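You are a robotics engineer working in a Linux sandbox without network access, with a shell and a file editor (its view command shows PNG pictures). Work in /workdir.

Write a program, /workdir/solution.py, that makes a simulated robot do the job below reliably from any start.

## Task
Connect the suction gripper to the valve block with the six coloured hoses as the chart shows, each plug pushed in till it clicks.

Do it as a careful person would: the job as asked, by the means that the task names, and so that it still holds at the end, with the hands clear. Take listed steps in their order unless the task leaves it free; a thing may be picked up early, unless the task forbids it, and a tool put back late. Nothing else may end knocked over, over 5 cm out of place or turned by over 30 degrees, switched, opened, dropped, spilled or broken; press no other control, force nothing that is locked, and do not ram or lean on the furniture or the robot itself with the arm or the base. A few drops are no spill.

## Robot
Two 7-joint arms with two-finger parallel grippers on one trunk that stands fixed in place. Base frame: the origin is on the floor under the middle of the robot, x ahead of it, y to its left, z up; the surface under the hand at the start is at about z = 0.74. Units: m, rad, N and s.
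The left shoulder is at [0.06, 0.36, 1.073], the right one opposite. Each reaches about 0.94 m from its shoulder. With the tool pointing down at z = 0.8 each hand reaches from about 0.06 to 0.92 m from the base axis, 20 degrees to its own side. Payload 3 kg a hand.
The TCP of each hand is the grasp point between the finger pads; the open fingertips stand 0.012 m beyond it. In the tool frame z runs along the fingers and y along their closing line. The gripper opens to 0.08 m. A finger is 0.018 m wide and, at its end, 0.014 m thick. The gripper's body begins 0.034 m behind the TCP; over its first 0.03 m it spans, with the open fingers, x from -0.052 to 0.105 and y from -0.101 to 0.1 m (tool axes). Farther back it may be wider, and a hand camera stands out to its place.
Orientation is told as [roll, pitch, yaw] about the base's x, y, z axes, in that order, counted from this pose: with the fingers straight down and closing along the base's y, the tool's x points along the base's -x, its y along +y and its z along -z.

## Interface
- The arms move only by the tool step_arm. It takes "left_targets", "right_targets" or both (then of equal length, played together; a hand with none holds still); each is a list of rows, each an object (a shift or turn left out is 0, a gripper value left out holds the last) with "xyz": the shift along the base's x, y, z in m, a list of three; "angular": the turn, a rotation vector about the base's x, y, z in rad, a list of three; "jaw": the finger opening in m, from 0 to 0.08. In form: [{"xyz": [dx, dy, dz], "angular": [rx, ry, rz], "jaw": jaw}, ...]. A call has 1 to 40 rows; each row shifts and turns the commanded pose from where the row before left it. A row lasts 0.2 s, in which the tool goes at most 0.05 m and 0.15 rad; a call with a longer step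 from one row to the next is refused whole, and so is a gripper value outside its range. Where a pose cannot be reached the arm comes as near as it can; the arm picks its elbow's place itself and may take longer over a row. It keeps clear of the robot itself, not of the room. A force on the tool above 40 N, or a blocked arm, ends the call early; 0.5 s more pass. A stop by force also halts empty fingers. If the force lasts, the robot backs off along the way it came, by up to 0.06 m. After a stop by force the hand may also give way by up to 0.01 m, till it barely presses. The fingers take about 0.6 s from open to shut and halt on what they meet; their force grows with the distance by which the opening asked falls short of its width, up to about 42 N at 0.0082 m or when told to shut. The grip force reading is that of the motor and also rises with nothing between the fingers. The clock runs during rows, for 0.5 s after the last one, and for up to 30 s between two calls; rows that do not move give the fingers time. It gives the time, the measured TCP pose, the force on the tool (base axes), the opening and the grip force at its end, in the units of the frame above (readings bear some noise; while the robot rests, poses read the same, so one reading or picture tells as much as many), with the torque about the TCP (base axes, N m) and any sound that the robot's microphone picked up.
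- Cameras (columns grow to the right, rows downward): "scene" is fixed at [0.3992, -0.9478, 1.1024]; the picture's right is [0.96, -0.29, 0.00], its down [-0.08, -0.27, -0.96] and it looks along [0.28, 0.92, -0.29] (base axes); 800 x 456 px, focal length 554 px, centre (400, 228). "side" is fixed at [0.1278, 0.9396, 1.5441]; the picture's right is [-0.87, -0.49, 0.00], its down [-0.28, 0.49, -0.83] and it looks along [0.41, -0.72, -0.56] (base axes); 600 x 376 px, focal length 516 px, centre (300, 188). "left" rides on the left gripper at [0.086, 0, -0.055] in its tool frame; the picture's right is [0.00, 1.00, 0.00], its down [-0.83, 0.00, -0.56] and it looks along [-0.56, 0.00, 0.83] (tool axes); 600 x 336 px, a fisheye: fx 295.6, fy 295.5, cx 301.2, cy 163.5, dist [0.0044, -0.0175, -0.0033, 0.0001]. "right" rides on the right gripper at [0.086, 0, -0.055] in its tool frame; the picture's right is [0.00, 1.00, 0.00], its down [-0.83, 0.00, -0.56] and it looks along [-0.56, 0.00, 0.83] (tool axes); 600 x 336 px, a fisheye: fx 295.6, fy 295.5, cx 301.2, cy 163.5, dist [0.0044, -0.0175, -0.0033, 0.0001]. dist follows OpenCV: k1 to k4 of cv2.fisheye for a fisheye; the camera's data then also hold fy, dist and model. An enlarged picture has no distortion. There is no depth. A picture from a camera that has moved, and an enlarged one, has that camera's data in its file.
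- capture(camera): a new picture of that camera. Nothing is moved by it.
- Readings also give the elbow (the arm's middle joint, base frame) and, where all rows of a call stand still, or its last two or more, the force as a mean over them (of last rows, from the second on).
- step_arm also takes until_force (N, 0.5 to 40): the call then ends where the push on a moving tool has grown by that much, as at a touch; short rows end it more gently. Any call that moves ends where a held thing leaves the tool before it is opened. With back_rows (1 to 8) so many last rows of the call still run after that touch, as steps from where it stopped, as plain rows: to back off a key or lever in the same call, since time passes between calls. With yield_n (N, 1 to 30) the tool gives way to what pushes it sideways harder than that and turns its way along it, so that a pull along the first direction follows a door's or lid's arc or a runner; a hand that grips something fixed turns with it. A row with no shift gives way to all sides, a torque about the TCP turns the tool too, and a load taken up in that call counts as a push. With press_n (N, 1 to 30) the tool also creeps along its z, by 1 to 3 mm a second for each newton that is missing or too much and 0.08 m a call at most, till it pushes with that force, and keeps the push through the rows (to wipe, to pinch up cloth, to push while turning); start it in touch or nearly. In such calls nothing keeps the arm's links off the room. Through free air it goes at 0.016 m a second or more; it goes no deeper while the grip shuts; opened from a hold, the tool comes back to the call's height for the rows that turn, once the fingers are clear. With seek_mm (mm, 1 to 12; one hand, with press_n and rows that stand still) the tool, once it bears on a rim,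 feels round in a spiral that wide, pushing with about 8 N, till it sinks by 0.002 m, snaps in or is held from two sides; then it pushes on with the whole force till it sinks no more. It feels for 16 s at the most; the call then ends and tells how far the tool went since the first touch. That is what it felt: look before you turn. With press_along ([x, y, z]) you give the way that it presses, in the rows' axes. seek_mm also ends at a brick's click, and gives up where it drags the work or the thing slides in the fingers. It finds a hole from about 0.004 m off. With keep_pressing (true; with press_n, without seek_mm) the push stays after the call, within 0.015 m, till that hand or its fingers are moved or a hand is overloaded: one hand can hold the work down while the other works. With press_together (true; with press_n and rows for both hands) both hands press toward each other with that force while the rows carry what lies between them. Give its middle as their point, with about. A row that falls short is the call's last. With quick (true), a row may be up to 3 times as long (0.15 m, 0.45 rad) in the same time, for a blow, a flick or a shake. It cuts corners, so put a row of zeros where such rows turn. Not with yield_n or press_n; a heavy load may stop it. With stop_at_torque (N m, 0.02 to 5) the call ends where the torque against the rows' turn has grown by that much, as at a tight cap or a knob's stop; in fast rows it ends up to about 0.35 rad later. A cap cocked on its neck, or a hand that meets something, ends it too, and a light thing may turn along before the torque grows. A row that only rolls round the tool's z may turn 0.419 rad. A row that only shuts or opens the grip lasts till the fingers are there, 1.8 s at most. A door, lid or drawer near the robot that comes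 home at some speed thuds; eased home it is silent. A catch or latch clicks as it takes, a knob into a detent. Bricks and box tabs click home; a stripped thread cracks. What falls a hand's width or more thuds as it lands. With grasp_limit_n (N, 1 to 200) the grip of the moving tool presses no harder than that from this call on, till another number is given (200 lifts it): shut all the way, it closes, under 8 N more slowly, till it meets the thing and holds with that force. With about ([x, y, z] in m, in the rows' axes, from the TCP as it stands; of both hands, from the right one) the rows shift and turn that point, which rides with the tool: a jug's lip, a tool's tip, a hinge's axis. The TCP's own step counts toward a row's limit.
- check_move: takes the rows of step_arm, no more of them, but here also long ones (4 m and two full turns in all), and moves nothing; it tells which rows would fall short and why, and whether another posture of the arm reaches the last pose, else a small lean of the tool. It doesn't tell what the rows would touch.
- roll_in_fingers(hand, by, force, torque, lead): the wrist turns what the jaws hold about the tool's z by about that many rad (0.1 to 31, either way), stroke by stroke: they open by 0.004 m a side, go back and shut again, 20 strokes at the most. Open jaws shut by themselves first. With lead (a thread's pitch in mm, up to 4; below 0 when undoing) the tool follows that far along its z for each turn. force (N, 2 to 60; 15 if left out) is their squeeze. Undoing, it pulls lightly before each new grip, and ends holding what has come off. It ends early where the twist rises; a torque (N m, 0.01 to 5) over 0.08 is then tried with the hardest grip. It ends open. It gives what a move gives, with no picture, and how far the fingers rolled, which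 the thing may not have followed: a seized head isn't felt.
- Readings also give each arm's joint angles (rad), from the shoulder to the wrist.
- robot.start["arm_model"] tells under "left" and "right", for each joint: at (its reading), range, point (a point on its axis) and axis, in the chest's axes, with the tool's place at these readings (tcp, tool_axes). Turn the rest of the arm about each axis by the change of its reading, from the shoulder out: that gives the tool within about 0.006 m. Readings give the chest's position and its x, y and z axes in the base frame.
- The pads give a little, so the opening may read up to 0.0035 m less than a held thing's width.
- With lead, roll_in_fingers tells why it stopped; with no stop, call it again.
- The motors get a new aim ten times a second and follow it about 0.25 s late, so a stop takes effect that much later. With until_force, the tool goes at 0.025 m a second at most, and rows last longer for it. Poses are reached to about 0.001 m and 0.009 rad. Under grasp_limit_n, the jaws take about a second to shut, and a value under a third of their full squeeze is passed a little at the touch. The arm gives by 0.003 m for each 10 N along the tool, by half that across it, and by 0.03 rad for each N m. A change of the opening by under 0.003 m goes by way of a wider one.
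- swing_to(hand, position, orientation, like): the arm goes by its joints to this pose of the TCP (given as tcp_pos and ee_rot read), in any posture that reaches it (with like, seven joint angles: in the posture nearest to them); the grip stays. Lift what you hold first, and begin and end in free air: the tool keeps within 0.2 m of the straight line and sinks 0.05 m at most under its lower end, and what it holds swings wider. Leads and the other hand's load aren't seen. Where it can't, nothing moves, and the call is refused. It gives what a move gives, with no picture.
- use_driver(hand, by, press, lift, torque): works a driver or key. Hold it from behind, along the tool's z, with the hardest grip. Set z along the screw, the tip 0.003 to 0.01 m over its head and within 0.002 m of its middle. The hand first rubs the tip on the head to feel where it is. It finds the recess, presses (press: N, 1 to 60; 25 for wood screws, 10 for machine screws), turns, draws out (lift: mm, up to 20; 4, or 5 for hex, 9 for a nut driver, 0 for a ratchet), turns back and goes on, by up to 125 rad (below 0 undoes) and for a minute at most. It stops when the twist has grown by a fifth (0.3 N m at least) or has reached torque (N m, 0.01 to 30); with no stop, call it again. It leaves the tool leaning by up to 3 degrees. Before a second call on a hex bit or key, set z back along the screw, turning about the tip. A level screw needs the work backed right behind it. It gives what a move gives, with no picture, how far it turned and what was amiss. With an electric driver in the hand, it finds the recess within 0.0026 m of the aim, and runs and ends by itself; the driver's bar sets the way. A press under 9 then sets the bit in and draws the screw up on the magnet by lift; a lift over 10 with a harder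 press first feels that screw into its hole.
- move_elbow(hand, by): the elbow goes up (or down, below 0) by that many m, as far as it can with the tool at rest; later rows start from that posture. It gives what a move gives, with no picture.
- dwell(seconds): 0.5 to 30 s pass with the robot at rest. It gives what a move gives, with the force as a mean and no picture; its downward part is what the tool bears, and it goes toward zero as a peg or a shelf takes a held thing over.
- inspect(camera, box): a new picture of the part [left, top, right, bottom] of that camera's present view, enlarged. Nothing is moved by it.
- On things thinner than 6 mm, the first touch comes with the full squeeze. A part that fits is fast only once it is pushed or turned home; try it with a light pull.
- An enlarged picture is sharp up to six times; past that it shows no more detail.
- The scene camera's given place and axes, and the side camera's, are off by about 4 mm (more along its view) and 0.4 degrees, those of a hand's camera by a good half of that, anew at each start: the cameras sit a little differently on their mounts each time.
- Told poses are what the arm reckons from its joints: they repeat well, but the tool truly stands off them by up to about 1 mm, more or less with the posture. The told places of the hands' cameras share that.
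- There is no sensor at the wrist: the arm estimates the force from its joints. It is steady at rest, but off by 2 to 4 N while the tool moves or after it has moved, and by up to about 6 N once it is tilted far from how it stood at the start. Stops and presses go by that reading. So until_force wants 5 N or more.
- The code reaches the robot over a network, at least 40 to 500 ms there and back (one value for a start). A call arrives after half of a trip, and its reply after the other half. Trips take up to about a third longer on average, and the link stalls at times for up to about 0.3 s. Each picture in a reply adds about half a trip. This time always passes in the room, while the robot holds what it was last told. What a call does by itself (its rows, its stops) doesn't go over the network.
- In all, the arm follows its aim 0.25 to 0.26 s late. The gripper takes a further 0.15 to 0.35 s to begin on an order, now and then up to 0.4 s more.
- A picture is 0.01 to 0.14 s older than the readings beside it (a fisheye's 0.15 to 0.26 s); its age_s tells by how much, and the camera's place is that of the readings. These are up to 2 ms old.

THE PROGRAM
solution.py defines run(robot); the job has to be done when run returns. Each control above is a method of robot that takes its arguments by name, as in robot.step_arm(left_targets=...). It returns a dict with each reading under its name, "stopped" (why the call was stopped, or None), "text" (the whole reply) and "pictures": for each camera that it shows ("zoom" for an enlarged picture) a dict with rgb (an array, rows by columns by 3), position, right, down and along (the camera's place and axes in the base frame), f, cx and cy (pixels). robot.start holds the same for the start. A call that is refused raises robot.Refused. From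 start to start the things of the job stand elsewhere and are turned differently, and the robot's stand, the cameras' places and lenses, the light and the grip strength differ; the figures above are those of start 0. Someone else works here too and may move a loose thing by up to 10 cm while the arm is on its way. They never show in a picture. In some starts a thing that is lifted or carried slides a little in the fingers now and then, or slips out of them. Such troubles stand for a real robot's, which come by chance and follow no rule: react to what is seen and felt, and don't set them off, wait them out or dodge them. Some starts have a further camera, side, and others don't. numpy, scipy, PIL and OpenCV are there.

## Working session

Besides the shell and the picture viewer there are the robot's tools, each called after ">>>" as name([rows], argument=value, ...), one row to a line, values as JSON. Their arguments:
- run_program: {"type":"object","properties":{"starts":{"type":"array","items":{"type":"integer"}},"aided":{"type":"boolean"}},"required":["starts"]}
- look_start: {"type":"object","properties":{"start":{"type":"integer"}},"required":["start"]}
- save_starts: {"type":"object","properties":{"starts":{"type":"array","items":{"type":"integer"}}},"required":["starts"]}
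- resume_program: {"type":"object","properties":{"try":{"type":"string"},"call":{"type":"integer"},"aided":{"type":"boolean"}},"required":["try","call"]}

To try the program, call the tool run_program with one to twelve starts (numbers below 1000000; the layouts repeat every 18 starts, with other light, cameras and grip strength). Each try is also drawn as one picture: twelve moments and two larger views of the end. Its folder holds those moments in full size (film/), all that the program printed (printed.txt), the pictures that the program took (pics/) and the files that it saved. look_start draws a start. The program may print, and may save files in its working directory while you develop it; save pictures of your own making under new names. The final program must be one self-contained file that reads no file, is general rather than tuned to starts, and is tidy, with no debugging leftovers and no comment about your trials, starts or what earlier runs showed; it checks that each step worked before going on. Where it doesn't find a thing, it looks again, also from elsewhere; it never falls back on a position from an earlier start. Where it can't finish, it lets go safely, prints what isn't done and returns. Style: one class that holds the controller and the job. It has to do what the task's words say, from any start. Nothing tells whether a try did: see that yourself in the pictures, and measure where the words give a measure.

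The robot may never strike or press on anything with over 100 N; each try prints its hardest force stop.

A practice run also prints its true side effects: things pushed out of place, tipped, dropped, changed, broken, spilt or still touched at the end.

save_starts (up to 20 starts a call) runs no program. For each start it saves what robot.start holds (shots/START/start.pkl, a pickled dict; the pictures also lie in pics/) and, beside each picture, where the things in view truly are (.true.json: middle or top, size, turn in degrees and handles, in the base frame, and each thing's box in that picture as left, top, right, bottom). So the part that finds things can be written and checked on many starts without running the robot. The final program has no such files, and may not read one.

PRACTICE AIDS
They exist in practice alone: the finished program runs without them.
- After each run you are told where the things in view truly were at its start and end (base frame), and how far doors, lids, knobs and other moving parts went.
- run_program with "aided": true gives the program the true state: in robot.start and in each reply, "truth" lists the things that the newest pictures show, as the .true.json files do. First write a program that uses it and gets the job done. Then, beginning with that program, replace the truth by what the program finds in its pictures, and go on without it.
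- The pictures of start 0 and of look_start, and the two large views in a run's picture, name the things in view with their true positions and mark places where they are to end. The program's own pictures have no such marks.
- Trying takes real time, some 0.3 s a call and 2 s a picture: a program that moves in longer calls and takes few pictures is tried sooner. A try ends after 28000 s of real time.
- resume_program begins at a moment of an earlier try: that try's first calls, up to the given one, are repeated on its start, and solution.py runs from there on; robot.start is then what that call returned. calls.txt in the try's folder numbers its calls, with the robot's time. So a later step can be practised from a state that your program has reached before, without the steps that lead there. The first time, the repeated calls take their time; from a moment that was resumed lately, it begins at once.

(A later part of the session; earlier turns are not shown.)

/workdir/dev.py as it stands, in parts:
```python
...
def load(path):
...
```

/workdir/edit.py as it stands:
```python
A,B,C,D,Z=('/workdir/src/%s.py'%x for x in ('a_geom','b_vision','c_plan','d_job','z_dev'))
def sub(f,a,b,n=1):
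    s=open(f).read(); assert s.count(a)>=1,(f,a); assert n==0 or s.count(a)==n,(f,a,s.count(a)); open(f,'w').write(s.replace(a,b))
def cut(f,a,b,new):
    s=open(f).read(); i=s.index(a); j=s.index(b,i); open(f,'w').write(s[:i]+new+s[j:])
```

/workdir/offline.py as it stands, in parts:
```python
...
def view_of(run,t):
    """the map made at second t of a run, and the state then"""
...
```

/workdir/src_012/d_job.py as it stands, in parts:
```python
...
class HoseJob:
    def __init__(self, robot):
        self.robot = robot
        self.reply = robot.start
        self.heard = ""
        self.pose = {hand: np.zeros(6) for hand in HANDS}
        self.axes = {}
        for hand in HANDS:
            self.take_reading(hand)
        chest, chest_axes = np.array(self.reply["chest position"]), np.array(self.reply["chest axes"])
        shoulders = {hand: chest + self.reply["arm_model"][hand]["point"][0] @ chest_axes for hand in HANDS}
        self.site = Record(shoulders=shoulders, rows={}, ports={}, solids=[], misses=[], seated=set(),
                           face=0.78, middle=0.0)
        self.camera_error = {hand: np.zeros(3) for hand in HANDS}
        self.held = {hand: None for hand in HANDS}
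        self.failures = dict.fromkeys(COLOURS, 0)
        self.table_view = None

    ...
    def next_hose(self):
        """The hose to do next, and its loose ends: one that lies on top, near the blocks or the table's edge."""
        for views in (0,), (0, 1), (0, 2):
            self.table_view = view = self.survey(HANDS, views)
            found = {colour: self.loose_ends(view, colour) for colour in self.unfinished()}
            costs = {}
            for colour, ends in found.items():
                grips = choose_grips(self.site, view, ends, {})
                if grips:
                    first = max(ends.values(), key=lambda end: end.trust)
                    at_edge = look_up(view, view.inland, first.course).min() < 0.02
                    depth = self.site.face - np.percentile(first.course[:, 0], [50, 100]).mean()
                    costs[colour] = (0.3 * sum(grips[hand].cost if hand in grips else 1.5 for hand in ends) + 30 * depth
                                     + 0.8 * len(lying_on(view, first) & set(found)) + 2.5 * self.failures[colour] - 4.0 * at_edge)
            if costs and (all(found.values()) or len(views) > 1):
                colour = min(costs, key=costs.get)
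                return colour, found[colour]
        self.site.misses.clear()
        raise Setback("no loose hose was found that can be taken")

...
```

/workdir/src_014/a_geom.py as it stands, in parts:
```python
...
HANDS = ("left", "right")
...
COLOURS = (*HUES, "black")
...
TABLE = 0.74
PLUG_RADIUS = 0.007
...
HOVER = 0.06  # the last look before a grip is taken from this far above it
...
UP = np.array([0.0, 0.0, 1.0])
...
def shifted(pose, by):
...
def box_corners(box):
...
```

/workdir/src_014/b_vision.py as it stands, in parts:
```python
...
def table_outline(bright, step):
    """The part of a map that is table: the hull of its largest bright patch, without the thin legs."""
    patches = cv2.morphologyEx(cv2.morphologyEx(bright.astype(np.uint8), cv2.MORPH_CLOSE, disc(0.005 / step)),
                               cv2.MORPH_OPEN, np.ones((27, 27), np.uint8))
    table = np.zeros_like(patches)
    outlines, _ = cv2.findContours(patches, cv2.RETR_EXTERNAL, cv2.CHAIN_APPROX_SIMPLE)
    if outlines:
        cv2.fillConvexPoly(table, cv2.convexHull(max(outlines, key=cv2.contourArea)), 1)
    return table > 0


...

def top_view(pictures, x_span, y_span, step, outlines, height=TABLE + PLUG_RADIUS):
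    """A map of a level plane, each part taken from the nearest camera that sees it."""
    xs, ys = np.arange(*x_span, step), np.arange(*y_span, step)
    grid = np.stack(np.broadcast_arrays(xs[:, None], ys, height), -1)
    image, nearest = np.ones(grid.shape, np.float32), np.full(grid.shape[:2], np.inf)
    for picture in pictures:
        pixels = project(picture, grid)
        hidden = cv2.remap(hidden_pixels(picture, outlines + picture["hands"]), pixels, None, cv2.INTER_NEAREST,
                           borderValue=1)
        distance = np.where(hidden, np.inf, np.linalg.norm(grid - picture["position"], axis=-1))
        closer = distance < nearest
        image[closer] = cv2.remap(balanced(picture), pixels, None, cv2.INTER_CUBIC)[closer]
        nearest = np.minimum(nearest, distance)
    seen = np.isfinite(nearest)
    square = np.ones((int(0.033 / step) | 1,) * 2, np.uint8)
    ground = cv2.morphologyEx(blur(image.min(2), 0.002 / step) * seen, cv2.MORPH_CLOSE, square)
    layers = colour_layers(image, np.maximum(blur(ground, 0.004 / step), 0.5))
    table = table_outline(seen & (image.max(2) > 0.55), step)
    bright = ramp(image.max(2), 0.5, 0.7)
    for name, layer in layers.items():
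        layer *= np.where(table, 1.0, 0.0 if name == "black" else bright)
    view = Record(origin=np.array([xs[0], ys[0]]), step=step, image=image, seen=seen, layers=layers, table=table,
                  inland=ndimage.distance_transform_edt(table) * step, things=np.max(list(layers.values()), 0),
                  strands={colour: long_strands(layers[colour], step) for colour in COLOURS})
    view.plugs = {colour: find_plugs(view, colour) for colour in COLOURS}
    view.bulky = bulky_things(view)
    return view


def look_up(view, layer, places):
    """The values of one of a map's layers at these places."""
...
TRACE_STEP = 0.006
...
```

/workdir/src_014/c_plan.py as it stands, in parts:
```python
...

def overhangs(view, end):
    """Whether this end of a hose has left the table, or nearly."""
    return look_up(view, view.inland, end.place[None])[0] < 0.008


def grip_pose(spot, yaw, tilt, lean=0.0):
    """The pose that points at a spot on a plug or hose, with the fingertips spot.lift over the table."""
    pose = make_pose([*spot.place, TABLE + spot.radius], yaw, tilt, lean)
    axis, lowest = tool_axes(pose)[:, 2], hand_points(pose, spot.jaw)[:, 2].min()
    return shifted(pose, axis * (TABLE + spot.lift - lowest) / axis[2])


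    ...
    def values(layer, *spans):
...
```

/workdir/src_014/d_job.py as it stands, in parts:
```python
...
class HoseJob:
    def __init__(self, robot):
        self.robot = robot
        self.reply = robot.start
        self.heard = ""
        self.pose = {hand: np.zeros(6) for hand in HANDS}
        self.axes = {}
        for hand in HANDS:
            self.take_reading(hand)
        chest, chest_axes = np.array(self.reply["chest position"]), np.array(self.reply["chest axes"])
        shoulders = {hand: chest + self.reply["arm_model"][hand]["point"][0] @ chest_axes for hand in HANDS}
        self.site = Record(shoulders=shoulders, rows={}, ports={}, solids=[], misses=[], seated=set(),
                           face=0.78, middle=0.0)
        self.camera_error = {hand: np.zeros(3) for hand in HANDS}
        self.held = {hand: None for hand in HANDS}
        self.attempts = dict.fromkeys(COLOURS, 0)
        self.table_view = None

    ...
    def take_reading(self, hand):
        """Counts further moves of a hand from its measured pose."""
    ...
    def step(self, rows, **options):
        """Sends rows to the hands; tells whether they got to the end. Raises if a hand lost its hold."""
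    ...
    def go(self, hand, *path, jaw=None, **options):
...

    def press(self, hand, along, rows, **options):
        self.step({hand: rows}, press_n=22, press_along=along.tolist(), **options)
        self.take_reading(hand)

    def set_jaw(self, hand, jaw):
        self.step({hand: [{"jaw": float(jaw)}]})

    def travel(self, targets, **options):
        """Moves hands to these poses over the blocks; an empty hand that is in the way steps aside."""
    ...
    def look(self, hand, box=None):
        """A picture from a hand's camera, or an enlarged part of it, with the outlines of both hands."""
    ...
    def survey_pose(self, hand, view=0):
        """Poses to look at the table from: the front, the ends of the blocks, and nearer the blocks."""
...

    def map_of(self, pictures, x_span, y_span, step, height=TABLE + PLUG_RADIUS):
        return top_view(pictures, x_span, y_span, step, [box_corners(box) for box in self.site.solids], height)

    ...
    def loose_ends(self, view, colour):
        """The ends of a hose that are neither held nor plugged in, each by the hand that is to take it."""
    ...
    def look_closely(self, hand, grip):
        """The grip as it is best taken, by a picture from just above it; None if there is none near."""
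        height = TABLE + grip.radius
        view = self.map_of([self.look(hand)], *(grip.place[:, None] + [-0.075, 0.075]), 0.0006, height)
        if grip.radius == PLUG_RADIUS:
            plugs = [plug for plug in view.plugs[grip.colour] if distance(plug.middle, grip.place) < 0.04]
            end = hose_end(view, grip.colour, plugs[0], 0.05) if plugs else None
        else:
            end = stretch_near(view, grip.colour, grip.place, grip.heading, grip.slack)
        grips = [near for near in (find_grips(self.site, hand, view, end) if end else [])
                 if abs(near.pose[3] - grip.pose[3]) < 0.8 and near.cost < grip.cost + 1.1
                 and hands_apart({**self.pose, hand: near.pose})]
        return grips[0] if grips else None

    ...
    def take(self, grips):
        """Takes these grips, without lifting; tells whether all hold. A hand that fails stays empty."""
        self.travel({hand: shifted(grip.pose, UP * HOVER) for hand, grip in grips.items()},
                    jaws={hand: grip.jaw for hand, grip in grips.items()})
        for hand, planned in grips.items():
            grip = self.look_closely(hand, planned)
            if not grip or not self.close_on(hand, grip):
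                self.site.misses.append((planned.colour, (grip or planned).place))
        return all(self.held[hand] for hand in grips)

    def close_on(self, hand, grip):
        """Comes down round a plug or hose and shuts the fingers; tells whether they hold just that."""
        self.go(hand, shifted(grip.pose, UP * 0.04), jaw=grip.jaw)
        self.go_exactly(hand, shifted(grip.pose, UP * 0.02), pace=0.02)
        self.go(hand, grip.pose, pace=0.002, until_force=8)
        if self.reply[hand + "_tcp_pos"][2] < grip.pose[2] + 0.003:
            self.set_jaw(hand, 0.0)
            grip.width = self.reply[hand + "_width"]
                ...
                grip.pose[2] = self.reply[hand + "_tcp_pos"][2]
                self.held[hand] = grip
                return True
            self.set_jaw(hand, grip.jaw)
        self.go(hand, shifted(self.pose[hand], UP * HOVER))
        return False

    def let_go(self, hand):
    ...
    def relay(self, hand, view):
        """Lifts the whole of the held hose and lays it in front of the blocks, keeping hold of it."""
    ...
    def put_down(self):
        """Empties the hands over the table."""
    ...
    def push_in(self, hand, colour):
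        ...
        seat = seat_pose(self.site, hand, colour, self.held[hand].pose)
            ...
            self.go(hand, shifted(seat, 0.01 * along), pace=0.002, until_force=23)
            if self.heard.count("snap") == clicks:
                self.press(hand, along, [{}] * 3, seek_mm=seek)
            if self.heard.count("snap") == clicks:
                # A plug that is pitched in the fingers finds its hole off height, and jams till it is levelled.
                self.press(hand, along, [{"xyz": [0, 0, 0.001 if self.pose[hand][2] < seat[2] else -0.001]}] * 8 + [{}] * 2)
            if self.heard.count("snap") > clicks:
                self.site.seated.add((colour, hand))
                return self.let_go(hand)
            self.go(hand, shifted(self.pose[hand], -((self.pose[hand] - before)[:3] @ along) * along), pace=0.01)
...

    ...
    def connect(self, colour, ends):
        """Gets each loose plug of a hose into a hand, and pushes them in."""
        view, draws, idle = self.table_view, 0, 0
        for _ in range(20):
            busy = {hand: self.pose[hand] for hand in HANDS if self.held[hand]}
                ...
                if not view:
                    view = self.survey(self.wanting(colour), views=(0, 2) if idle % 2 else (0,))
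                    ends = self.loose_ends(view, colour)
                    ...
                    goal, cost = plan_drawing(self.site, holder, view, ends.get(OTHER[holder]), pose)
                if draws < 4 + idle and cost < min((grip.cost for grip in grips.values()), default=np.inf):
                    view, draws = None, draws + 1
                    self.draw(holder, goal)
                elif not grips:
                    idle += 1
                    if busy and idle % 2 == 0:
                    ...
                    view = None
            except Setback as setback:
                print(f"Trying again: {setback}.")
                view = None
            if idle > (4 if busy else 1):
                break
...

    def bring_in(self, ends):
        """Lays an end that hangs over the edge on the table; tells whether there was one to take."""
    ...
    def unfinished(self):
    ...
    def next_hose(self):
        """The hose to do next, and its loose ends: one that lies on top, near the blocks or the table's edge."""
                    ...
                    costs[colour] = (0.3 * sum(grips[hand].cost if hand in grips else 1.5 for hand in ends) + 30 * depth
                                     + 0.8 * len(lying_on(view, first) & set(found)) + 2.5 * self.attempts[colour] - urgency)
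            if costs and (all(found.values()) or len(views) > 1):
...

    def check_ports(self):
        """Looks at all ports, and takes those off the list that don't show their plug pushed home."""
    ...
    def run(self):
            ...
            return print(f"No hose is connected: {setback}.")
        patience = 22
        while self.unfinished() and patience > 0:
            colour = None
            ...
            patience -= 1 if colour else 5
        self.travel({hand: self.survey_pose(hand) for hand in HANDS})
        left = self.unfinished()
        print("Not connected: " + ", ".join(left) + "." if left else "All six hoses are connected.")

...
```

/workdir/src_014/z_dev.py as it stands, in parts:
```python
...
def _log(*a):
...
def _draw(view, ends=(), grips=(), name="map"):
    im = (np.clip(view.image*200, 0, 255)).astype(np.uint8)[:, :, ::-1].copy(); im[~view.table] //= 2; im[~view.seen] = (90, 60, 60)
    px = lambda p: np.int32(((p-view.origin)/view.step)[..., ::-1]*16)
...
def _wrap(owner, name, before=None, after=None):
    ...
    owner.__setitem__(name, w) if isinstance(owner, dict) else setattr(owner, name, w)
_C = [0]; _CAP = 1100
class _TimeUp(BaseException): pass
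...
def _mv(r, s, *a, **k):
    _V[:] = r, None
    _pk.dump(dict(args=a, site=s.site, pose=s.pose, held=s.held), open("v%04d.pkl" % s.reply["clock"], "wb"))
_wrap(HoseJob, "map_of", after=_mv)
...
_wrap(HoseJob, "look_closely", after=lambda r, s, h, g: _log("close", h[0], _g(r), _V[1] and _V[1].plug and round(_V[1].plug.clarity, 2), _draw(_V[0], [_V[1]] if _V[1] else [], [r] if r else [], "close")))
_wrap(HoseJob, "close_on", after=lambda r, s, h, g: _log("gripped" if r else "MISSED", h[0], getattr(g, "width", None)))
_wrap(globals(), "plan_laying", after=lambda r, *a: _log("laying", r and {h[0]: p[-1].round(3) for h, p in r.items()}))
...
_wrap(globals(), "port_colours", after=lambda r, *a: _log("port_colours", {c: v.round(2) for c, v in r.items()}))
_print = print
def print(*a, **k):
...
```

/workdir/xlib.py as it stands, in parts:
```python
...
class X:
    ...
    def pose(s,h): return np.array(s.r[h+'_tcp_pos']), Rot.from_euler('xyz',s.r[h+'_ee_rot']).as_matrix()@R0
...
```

View /workdir/v/a.jpg

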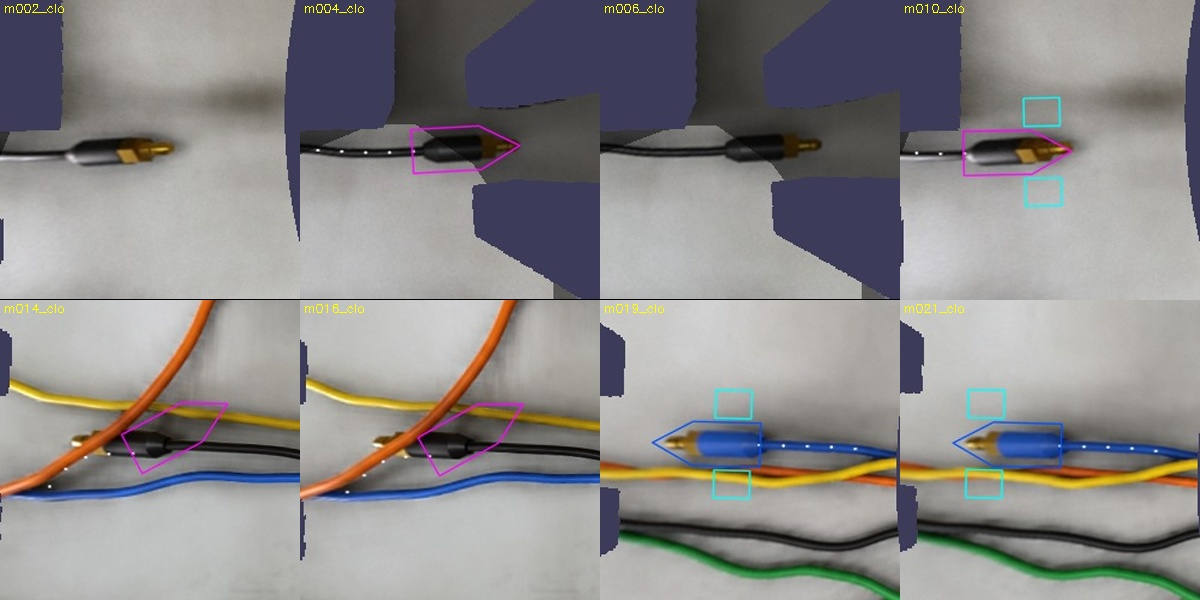

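```bash
cd /workdir && W=170 ./hl 014 112 455 745 | grep -v "^\[the"; echo; W=170 ./hl 014 114 225 345 | grep -v "^\[the"
```

```text
456 close r orange READY [.65 -.544 .755 -1.488 .26] c=.00 1.52 m024
463 drawing [.648 -.573 .835 -1.545 .26] 2.62
463 take l: orange SHALLOW [.636 .053 .757 1.471 .1] c=1.80 > lS c=1.80 1.49 m025
476 MISSED l None
481 drawing [.648 -.572 .835 -1.546 .26] 2.62
481 take l: orange SHALLOW [.635 .054 .757 1.506 .1] c=1.80 > lp d=-.014 c=2.03 1.52 m027
497 MISSED l None
502 drawing [.651 -.677 .835 -1.522 .26] 2.85
502 take l: orange SHALLOW [.634 .056 .757 1.453 .1] c=1.80
508 close l None 1.56 m029
514 drawing [.647 -.57 .835 -1.544 .26] 1.75
519 drawing [.646 -.608 .835 -1.537 .26] 2.66
519 take l: orange SHALLOW [.624 .018 .757 1.608 .1] c=.30
526 close l None 1.36 m032
532 drawing [.646 -.607 .835 -1.537 .26] 2.65
532 take l: orange SHALLOW [.624 .019 .757 1.619 .1] c=1.80
540 close l None 1.36 m034
546 drawing [.646 -.608 .835 -1.537 .26] 2.66
546 take l: orange plug [.623 .043 .756 1.616 0.] d=-.014 c=2.03
552 close l None 1.43 m036
558 drawing [.646 -.608 .835 -1.537 .26] 2.66
562 drawing [.645 -.652 .835 -1.545 .26] 2.8
562 take l: orange SHALLOW [.632 -.025 .757 1.481 .1] c=1.80 > lS c=1.80 1.6 m039
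585 MISSED l .0166
590 drawing [.645 -.649 .835 -1.543 .26] 2.79
595 drawing None inf
595 take l: orange SHALLOW [.63 -.061 .757 1.591 .1] c=1.80 > lS c=1.80 1.52 m042 | IN l
666 Trying again: the orange plug in the left hand did not click.
666 laying l: ([.636, .32 , .778, 1.571, .1 ,]), r: ([.636, -.24 , .82 , -1.571, .26 ,])
683 drawing [.643 -.309 .835 -1.592 .26] 1.06
683 take l: orange READY [.649 .315 .755 1.779 .26] c=.00 > lR c=.00 1.45 m044 | IN l | IN r
732 check_ports
741 END wall 1733

232 drawing [.662 .529 .835 1.584 .26] 1.14
239 drawing [.661 .569 .835 1.578 .26] 1.54
239 take r: blue SHALLOW [.666 -.058 .757 -1.571 .1] c=.30 > rS c=.30 1.56 m014 | IN r | IN l
293 NEXT orange call 128 m015
293 take l: orange READY [.588 .232 .755 1.642 .26] c=.00, r: orange READY [.651 -.365 .755 -1.366 .26] jaw=.023 c=.10 > lS c=.30 1.49 m016 > rS c=.30 1.48 m017 | IN l
```

```bash
cd /workdir && R=runs/014_start112; python sheet.py v/a.jpg 300 4 $R/m025* $R/m029* $R/m032* $R/m036* $R/m039* $R/m042* runs/014_start114/m016* runs/014_start110/m029*; python sheet.py v/b.jpg 1000 1 $R/m026*; awk '$1>=293 && $1<=350' runs/014_start114/log.txt | cut -c1-200 | sed 's/ J \[.*//' | grep " l \|push_in\|gripped" | head -24
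```

```text
 293.6     #126 l n=14  [0.4996, 0.2006, 1.0343] [-0.003, -0.005, 0.003] err [ 0.5  0.1 -0.7] F [1.0, 0.5, 0.4] w 0.08
 303.6     #129 l n=23  [0.5879, 0.2304, 0.814] [0.004, -0.262, 1.637] err [ 0.  -1.2 -0.7] F [1.1, 0.9, 0.6] w 0.0261
 303.6 close l orange SHALLOW [0.586 0.243 0.757 1.67  0.1   0.   ] d=0.009 jaw=0.026 c=0.30 1.49 m016_close.jpg
 305.5     #131 l n=3  [0.5862, 0.2427, 0.7966] [-0.004, -0.105, 1.674] err [ 0.  -0.7 -0.7] F [1.6, 0.9, 0.6] w 0.0261
 307.0     #132 l n=3  [0.5865, 0.2421, 0.7761] [-0.004, -0.107, 1.674] err [ 0.3 -1.3 -1.2] F [0.4, -0.2, 1.6] w 0.0261
 308.2     #133 l n=2  [0.586, 0.2442, 0.7776] [0.0, -0.098, 1.665] err [-0.2  0.8  0.3] F [0.0, 0.4, 0.9] w 0.0261
 311.4     #134 l n=12 {'until_force': 8} [0.5858, 0.2442, 0.758] [0.0, -0.098, 1.665] err [-0.4  0.8  0.7] F [0.8, 0.2, 1.1] w 0.0261
 312.8     #135 l n=1  [0.5858, 0.2441, 0.7581] [0.0, -0.098, 1.665] err [-0.4  0.7  0.8] F [1.0, 0.3, 1.1] w 0.0125
 312.8 gripped l 0.0125
 321.2 gripped r 0.0122
 327.6     #141 l n=28  [0.7313, 0.0619, 0.8499] [0.005, -0.096, -0.004] err [ 0.4  0.7 -0.1] F [0.6, 0.8, 0.8] w 0.0125
 327.6 push_in l orange seat [ 0.7519  0.0612  0.7861 -0.0014  0.1     0.    ]
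 329.2     #142 l n=4  [0.731, 0.0616, 0.8057] [0.005, -0.096, -0.005] err [ 0.1  0.4 -0.4] F [0.6, 0.5, -0.3] w 0.0125
 330.7     #143 l n=3  [0.7314, 0.0616, 0.7859] [0.005, -0.096, -0.005] err [ 0.5  0.4 -0.2] F [1.2, 0.3, 0.0] w 0.0125
 334.9     #144 l n=17 {'until_force': 23} [0.7585, 0.0605, 0.7829] [0.003, -0.089, -0.007] err [-3.4 -0.7 -3.2] F [-4.5, -2.1, -2.0] w 0.0125
 338.2     #145 l n=3 {'press_n': 22, 'seek_mm': 6} [0.7639, 0.0604, 0.7831] [0.003, -0.094, 0.0] err [ 2.  -0.8 -3. ] F [-1.5, 0.8, 1.6] w 0.0125
 339.6     #146 l n=1  [0.7639, 0.0604, 0.7832] [0.003, -0.094, 0.0] err [0.  0.  0.1] F [-0.4, 1.2, 1.8] w 0.0235
 341.5     #147 l n=5  [0.7645, 0.0606, 0.8898] [0.003, -0.094, 0.0] err [ 0.6  0.2 -0.2] F [0.9, 0.0, 0.0] w 0.0235
 345.9     #148 l n=18  [0.4997, 0.4009, 1.0348] [0.0, -0.005, -0.002] err [ 0.6  0.4 -0.2] F [0.8, -0.1, 0.4] w 0.0235
 345.9 push_in r orange seat [ 0.7533 -0.274   0.7856 -0.0081  0.1     0.    ]
```

View /workdir/v/a.jpg

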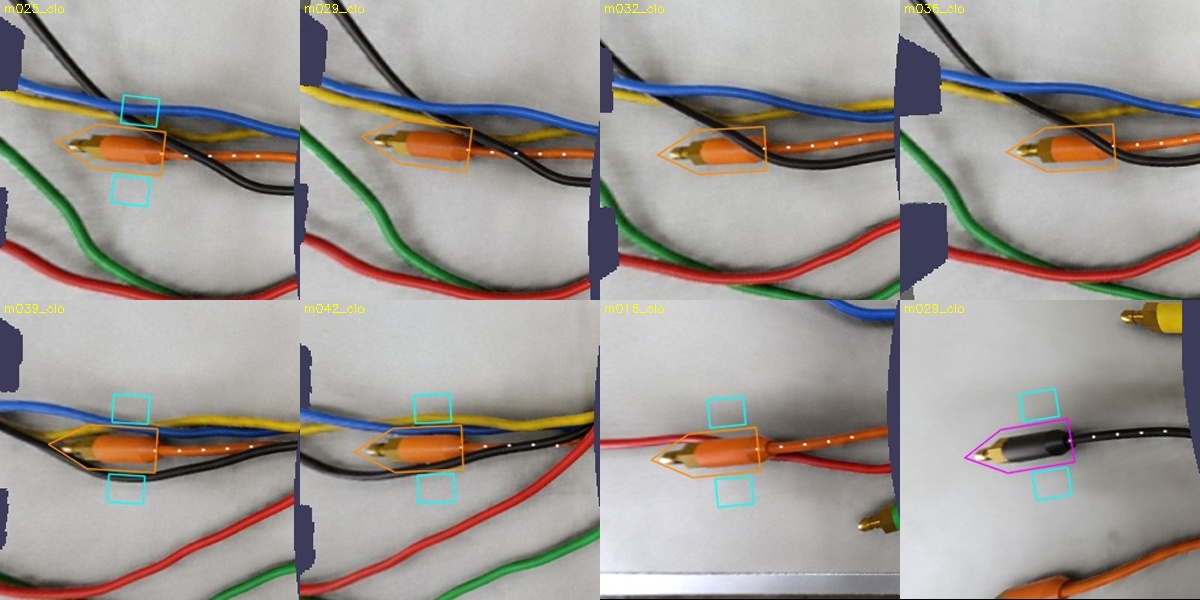

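View /workdir/v/b.jpg

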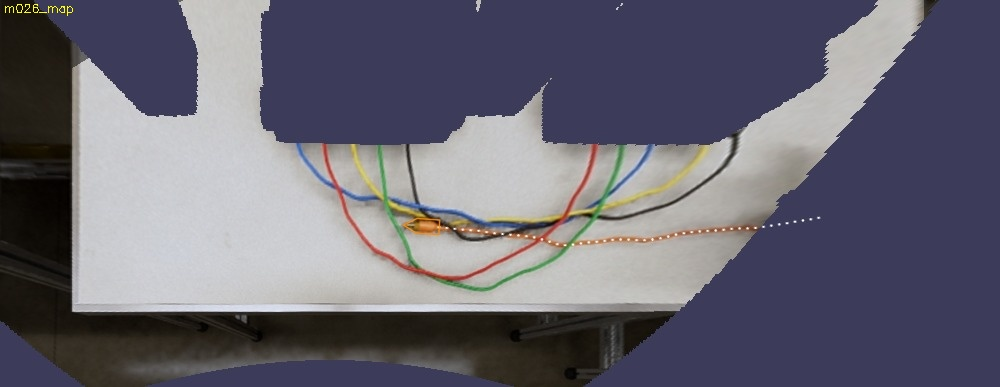

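```bash
cd /workdir && awk '$1>=612 && $1<=667 || /^ {10,}\[/ && p {print; p=1; next} {p=0}' runs/014_start112/log.txt | cut -c1-260 | sed 's/ J \[.*//' | grep -v " r n=" | head -30
```

```text
 616.3     #269 l n=28  [0.7345, 0.0603, 0.8497] [0.0, -0.102, 0.005] err [ 0.9  0.1 -0.3] F [1.3, -0.8, -3.9] w 0.0125
 616.3 push_in l orange seat [0.7546 0.0603 0.786  0.0015 0.1    0.    ]
 617.8     #270 l n=4  [0.735, 0.0605, 0.8058] [0.0, -0.1, 0.005] err [ 1.4  0.3 -0.2] F [1.6, 0.9, -1.8] w 0.0125
 619.1     #271 l n=3  [0.735, 0.0603, 0.7855] [0.0, -0.1, 0.005] err [ 1.4  0.1 -0.5] F [2.4, -1.2, -2.3] w 0.0125
 620.2     #272 l n=2  [0.733, 0.06, 0.7866] [0.0, -0.1, -0.003] err [-0.6 -0.2  0.6] F [2.3, -1.0, -1.8] w 0.0125
 623.5     #273 l n=17 {'until_force': 23} [0.7462, 0.0601, 0.7825] [0.003, -0.089, -0.002] err [-18.4  -0.2  -3.5] F [1.1, -0.5, -1.0] w 0.0125
            ['stopped in row 13 (left hand): the force on the tool changed by as much as was asked; the commanded pose now l']
 640.1     #274 l n=3 {'press_n': 22, 'seek_mm': 6} [0.7528, 0.0601, 0.7745] [0.004, -0.089, 0.003] err [ 6.6  0.  -8. ] F [-1.8, 0.8, -1.8] w 0.0125
            ['the left tool went since the first touch: [0.0064, -0.0001, -0.0081]', 'stopped in row 3 (left hand): it sank and bears again, or is held from two sides; the commanded pose is now the measured one']
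 642.8     #275 l n=10 {'press_n': 22} [0.753, 0.0601, 0.7744] [0.002, -0.091, 0.0] err [ 0.2  0.  -0.1] F [-23.8, 3.9, -7.4] w 0.0125
 644.1     #276 l n=3  [0.7417, 0.0608, 0.7818] [0.003, -0.09, 0.003] err [8.1 0.7 7.4] F [2.8, -0.7, -2.8] w 0.0125
 645.2     #277 l n=2  [0.7426, 0.0601, 0.7935] [0.0, -0.1, 0.003] err [ 9.  -0.1  7.5] F [3.6, -0.4, -1.9] w 0.0125
 646.3     #278 l n=2  [0.7328, 0.0609, 0.7863] [0.0, -0.1, 0.003] err [-0.8  0.7  0.3] F [3.6, -0.3, -3.4] w 0.0125
 649.7     #279 l n=17 {'until_force': 23} [0.7474, 0.0596, 0.7826] [0.003, -0.087, 0.005] err [-17.2  -0.7  -3.4] F [1.7, -0.5, -2.7] w 0.0125
            ['stopped in row 14 (left hand): the force on the tool changed by as much as was asked; the commanded pose now l']
 661.9     #280 l n=3 {'press_n': 22, 'seek_mm': 11} [0.7539, 0.0601, 0.774] [0.004, -0.11, 0.002] err [ 6.5  0.5 -8.6] F [1.1, 1.3, -2.0] w 0.0125
            ['the left tool went since the first touch: [0.0059, 0.0006, -0.0084]', 'stopped in row 3 (left hand): it sank and bears again, or is held from two sides; the commanded pose is now the measured one']
 664.6     #281 l n=10 {'press_n': 22} [0.754, 0.0601, 0.7739] [0.004, -0.11, 0.0] err [ 0.1  0.  -0.1] F [-21.2, 3.8, -8.0] w 0.0125
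 666.1     #282 l n=4  [0.7419, 0.0606, 0.7826] [0.004, -0.113, 0.002] err [8.3 0.5 8.7] F [3.4, -0.3, -2.1] w 0.0125
 666.1   !! push_in the orange plug in the left hand did not click
 666.1 Trying again: the orange plug in the left hand did not click.
 666.1 lay_out left 
 666.1 laying {'l': array([0.636, 0.32 , 0.778, 1.571, 0.1  , 0.   ]), 'r': array([ 0.636, -0.24 ,  0.82 , -1.571,  0.26 ,  0.   ])}
```

```bash
cd /workdir && cat > solution.py <<'E'
def run(robot):
    def rep(t,r): print(t, r["right_tcp_pos"], r["right_force"], [l[:90] for l in r["text"].split("\n") if l.startswith(("heard","stopped","the right"))])
    rep("start",robot.start)
    rep("diag",robot.step_arm(right_targets=[{"xyz":[0.0012,0,-0.0008]}]*11+[{}],until_force=28))
E
```

```text
(no output)
```

>>> resume_program(try="012_start1", call=178)

```text
start 1: the program ran to its end; ended at 429 s after 1 calls; force stops 0; side effects: yellow hose b is still touched; picture: runs/015_start1/film.png
truly, at the start (base frame, m): blue hose middle [0.691, -0.191, 0.744]; blue hose plug middle [0.759, 0.11, 0.747], turned 163.0 degrees; blue hose plug middle [0.676, -0.5, 0.747], turned -179.0 degrees; red hose middle [0.551, -0.178, 0.743]; red hose plug middle [0.539, 0.134, 0.747], turned -178.0 degrees; red hose plug middle [0.563, -0.489, 0.747], turned -178.0 degrees; yellow hose middle [0.738, -0.075, 0.743]; yellow hose plug middle [0.695, 0.23, 0.747], turned -179.0 degrees; yellow hose plug middle [0.744, -0.377, 0.747], turned 165.0 degrees; green hose middle [0.606, -0.21, 0.743]; green hose plug middle [0.591, 0.102, 0.747], turned -177.0 degrees; green hose plug middle [0.621, -0.521, 0.747], turned -177.0 degrees; black hose middle [0.715, -0.224, 0.744]; black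 hose plug middle [0.763, 0.078, 0.747], turned 158.0 degrees; black hose plug middle [0.709, -0.534, 0.747], turned 178.0 degrees; orange hose middle [0.645, -0.035, 0.743]
truly, at the end (base frame, m): blue hose middle [0.663, -0.093, 0.76]; blue hose plug middle [0.764, 0.149, 0.776], turned 92.0 degrees; blue hose plug middle [0.763, -0.336, 0.776], turned -92.0 degrees; red hose middle [0.55, -0.178, 0.743]; red hose plug middle [0.539, 0.134, 0.747], turned -179.0 degrees; red hose plug middle [0.563, -0.489, 0.747], turned -178.0 degrees; yellow hose middle [0.666, -0.169, 0.756]; yellow hose plug middle [0.764, 0.073, 0.776], turned 90.0 degrees; yellow hose plug middle [0.764, -0.412, 0.775], turned -90.0 degrees; green hose middle [0.611, -0.21, 0.743]; green hose plug middle [0.638, 0.099, 0.747], turned 166.0 degrees; green hose plug middle [0.621, -0.521, 0.747], turned -177.0 degrees; black hose middle [0.659, -0.218, 0.756]; black hose plug middle [0.764, -0.002, 0.776], turned 91.0 degrees; black hose plug middle [0.763, -0.45, 0.776], turned -91.0 degrees; orange hose middle [0.65, -0.035, 0.743]
start [0.7489, -0.4125, 0.7861] [-5.2, -0.4, 0.3] ['the right tool went since the first touch: [0.0066, 0.0013, 0.0028]', 'stopped in row 3 (right hand): it sank and bears again, or is held from two sides; the com']
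diag [0.7555, -0.4125, 0.7807] [-6.0, 0.7, 2.6] ['heard: snap', 'stopped in row 12 (right hand): the force on the tool changed by as much as was asked; the']
```

```bash
cd /workdir && python - <<'E'
exec(open('edit.py').read())
# vision
sub(B,'np.ones((27, 27), np.uint8))','np.ones((int(0.04 / step) | 1,) * 2, np.uint8))')
sub(B,'''def top_view(pictures, x_span, y_span, step, outlines, height=TABLE + PLUG_RADIUS):
    """A map of a level plane, each part taken from the nearest camera that sees it."""''',
'''def top_view(pictures, x_span, y_span, step, outlines, height=TABLE + PLUG_RADIUS, wider=None):
    """A map of a level plane, each part taken from the nearest camera that sees it.

    inland is the distance from the table's edge; a close map takes it from a wider one."""''')
sub(B,'''    table = table_outline(seen & (image.max(2) > 0.55), step)
''','''    if wider:
        inland = look_up(wider, wider.inland, grid[..., :2])
    else:
        inland = ndimage.distance_transform_edt(table_outline(seen & (image.max(2) > 0.55), step)) * step
''')
sub(B,'np.where(table, 1.0, 0.0 if','np.where(inland > 0, 1.0, 0.0 if')
sub(B,'''layers=layers, table=table,
                  inland=ndimage.distance_transform_edt(table) * step, things=np.max(list(layers.values()), 0),
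''','''layers=layers, inland=inland,
                  things=np.max(list(layers.values()), 0),
''')
sub(Z,'im[~view.table] //= 2','im[view.inland <= 0] //= 2')
# plan
cut(C,'def overhangs','def grip_pose','''def overhangs(view, end):
    """Whether this end of a hose has left the table, or nearly."""
    course = end.course[:int(0.25 / TRACE_STEP)]
    shown = course[look_up(view, view.layers[end.colour], course) > 0.5]
    places = np.vstack([shown, end.place]) if end.plug else shown
    return bool((look_up(view, view.inland, places) < 0.006).any())


''')
# job
cut(D,'    def press(self','    def set_jaw','')
cut(D,'            if self.heard.count("snap") == clicks:\n                self.press(hand, along, [{}]','            if self.heard.count("snap") > clicks:','''            if self.heard.count("snap") == clicks:
                self.step({hand: [{}] * 3}, press_n=22, seek_mm=seek, press_along=along.tolist())
                self.take_reading(hand)
            if self.heard.count("snap") == clicks:
                # A plug that is pitched in the fingers finds its hole off height, and jams till it is levelled.
                levelling = 0.009 * np.sign(seat[2] - self.pose[hand][2]) * UP
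                self.go(hand, shifted(self.pose[hand], 0.013 * along + levelling), pace=0.0015, until_force=28)
''')
sub(D,'''    def map_of(self, pictures, x_span, y_span, step, height=TABLE + PLUG_RADIUS):
        return top_view(pictures, x_span, y_span, step, [box_corners(box) for box in self.site.solids], height)''',
'''    def map_of(self, pictures, x_span, y_span, step, *details):
        return top_view(pictures, x_span, y_span, step, [box_corners(box) for box in self.site.solids], *details)''')
sub(D,'''        height = TABLE + grip.radius
        view = self.map_of([self.look(hand)], *(grip.place[:, None] + [-0.075, 0.075]), 0.0006, height)''',
'''        spans = grip.place[:, None] + [-0.075, 0.075]
        view = self.map_of([self.look(hand)], *spans, 0.0006, TABLE + grip.radius, self.table_view)''')
sub(Z,'_pk.dump(dict(args=a,','_pk.dump(dict(args=a[:5],')
cut(D,'        self.travel({hand: shifted(grip.pose, UP * HOVER)','        return all(self.held[hand] for hand in grips)','''        places = {hand: grip.place for hand, grip in grips.items()}
        try:
            self.travel({hand: shifted(grip.pose, UP * HOVER) for hand, grip in grips.items()},
                        jaws={hand: grip.jaw for hand, grip in grips.items()})
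            for hand, planned in grips.items():
                grip = self.look_closely(hand, planned)
                if grip:
                    places[hand] = grip.place
                    self.close_on(hand, grip)
        finally:
            self.site.misses += [(grips[hand].colour, places[hand]) for hand in grips if not self.held[hand]]
''')
sub(D,'''shuts the fingers; tells whether they hold just that."""''','''shuts the fingers; backs off unless they hold just that."""''')
sub(D,'''                self.held[hand] = grip
                return True
''','''                self.held[hand] = grip
                return
''')
sub(D,'''        self.go(hand, shifted(self.pose[hand], UP * HOVER))
        return False
''','''        self.go(hand, shifted(self.pose[hand], UP * HOVER))
''')
sub(Z,'_log("gripped" if r else','_log("gripped" if s.held[h] else')
sub(D,'''        view, draws, idle = self.table_view, 0, 0
        for _ in range(20):''','''        view, draws, snags = self.table_view, 0, 0
        for _ in range(26):''')
sub(D,'if idle % 2 else','if snags % 2 else')
sub(D,'draws < 4 + idle','draws < 4 + snags')
cut(D,'                elif not grips:\n','            except Setback as setback:\n                print(f"Trying again: {setback}.")\n                view','''                elif not grips or not self.take(grips):
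                    snags += 1
                    if busy and snags % 3 == 0:
                        self.relay(holder, view)
                    view = None
''')
sub(D,'if idle > (4 if busy else 1):','if snags > (10 if any(self.held.values()) else 4):')
sub(D,'self.attempts = dict','self.failures = dict')
sub(D,'2.5 * self.attempts[colour]','2.5 * self.failures[colour]')
cut(D,'        patience = 22\n','        self.travel({hand: self.survey_pose(hand) for hand in HANDS})\n        left','''        patience, rescues = 24, 0
        while self.unfinished() and patience > 0:
            colour = None
            try:
                colour, ends = self.next_hose()
                if rescues < 4 and self.bring_in(ends):
                    rescues += 1
                else:
                    self.connect(colour, ends)
                if not self.unfinished() or "pop" in self.heard:
                    self.check_ports()
            except Setback as setback:
                print(f"Trying again: {setback}.")
                if colour:
                    self.failures[colour] += 1
                self.put_down()
            patience -= 1 if colour else 5
''')
sub(Z,'_print = print','''import os as _os
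_K = int(_os.getcwd().split("start")[-1]) if "start" in _os.getcwd() else 0
_DONE = set()
def _slip(s, h, c):
    n = len(s.site.seated) + 1
    if 500 <= _K < 600 and n in ((2, 8, 12), (1, 5, 11), (3, 6, 10))[_K % 3] and n not in _DONE:
        _DONE.add(n); _log("INJECT SLIP", h, c)
        s.robot.step_arm(**{h + "_targets": [{"jaw": 0.035}] * 3}); s.reply = s.robot.step_arm(**{h + "_targets": [{"jaw": 0.0}]})
_wrap(HoseJob, "push_in", before=_slip)
_print = print''')
sub(Z,'_CAP = 1100','_CAP = 1500')
E
./build.sh dev && python - <<'E'
exec(open('/workdir/offline.py').read()); exec(open('/workdir/src/d_job.py').read())
import time
for r in sorted(glob.glob('runs/014_start*'))+sorted(glob.glob('runs/012_start*')):
    f=sorted(glob.glob(r+'/v*.pkl'))[0]
    view,st=view_of(r,int(f[-8:-4]))
    job=HoseJob.__new__(HoseJob); job.site,job.pose,job.held=st.site,st.pose,st.held
    print(r[5:],[(c,h) for c in COLOURS for h,e in job.loose_ends(view,c).items() if overhangs(view,e)], 'edge x %.3f'%(view.origin[0]+np.argmax(view.inland[:,500]>0)*view.step))
wide,st=view_of('runs/014_start110',16)
for t in (29,42,55):
    d=pickle.load(open(min(glob.glob('runs/014_start110/v*.pkl'),key=lambda f:abs(int(f[-8:-4])-t)),'rb')); a=d['args']
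    v=top_view(*a[:4],[box_corners(b) for b in d['site'].solids],a[4],wide); print(t,[(p.middle,round(p.clarity,2)) for p in v.plugs['black']])
E
```

```text
014_start108 [] edge x 0.504
014_start109 [] edge x 0.506
014_start110 [] edge x 0.504
014_start112 [('orange', 'right')] edge x 0.507
014_start113 [] edge x 0.506
014_start114 [] edge x 0.504
014_start116 [] edge x 0.506
014_start119 [] edge x 0.505
014_start120 [] edge x 0.507
014_start121 [] edge x 0.505
014_start122 [] edge x 0.506
014_start123 [] edge x 0.505
012_start1 [] edge x 0.505
012_start10 [] edge x 0.506
012_start16 [] edge x 0.505
012_start17 [] edge x 0.505
012_start3 [] edge x 0.506
012_start4 [('orange', 'right')] edge x 0.504
012_start7 [] edge x 0.556
012_start9 [] edge x 0.504
29 []
42 [(array([ 0.763, -0.425]), np.float64(1.58))]
55 [(array([ 0.763, -0.426]), np.float64(1.59))]
```

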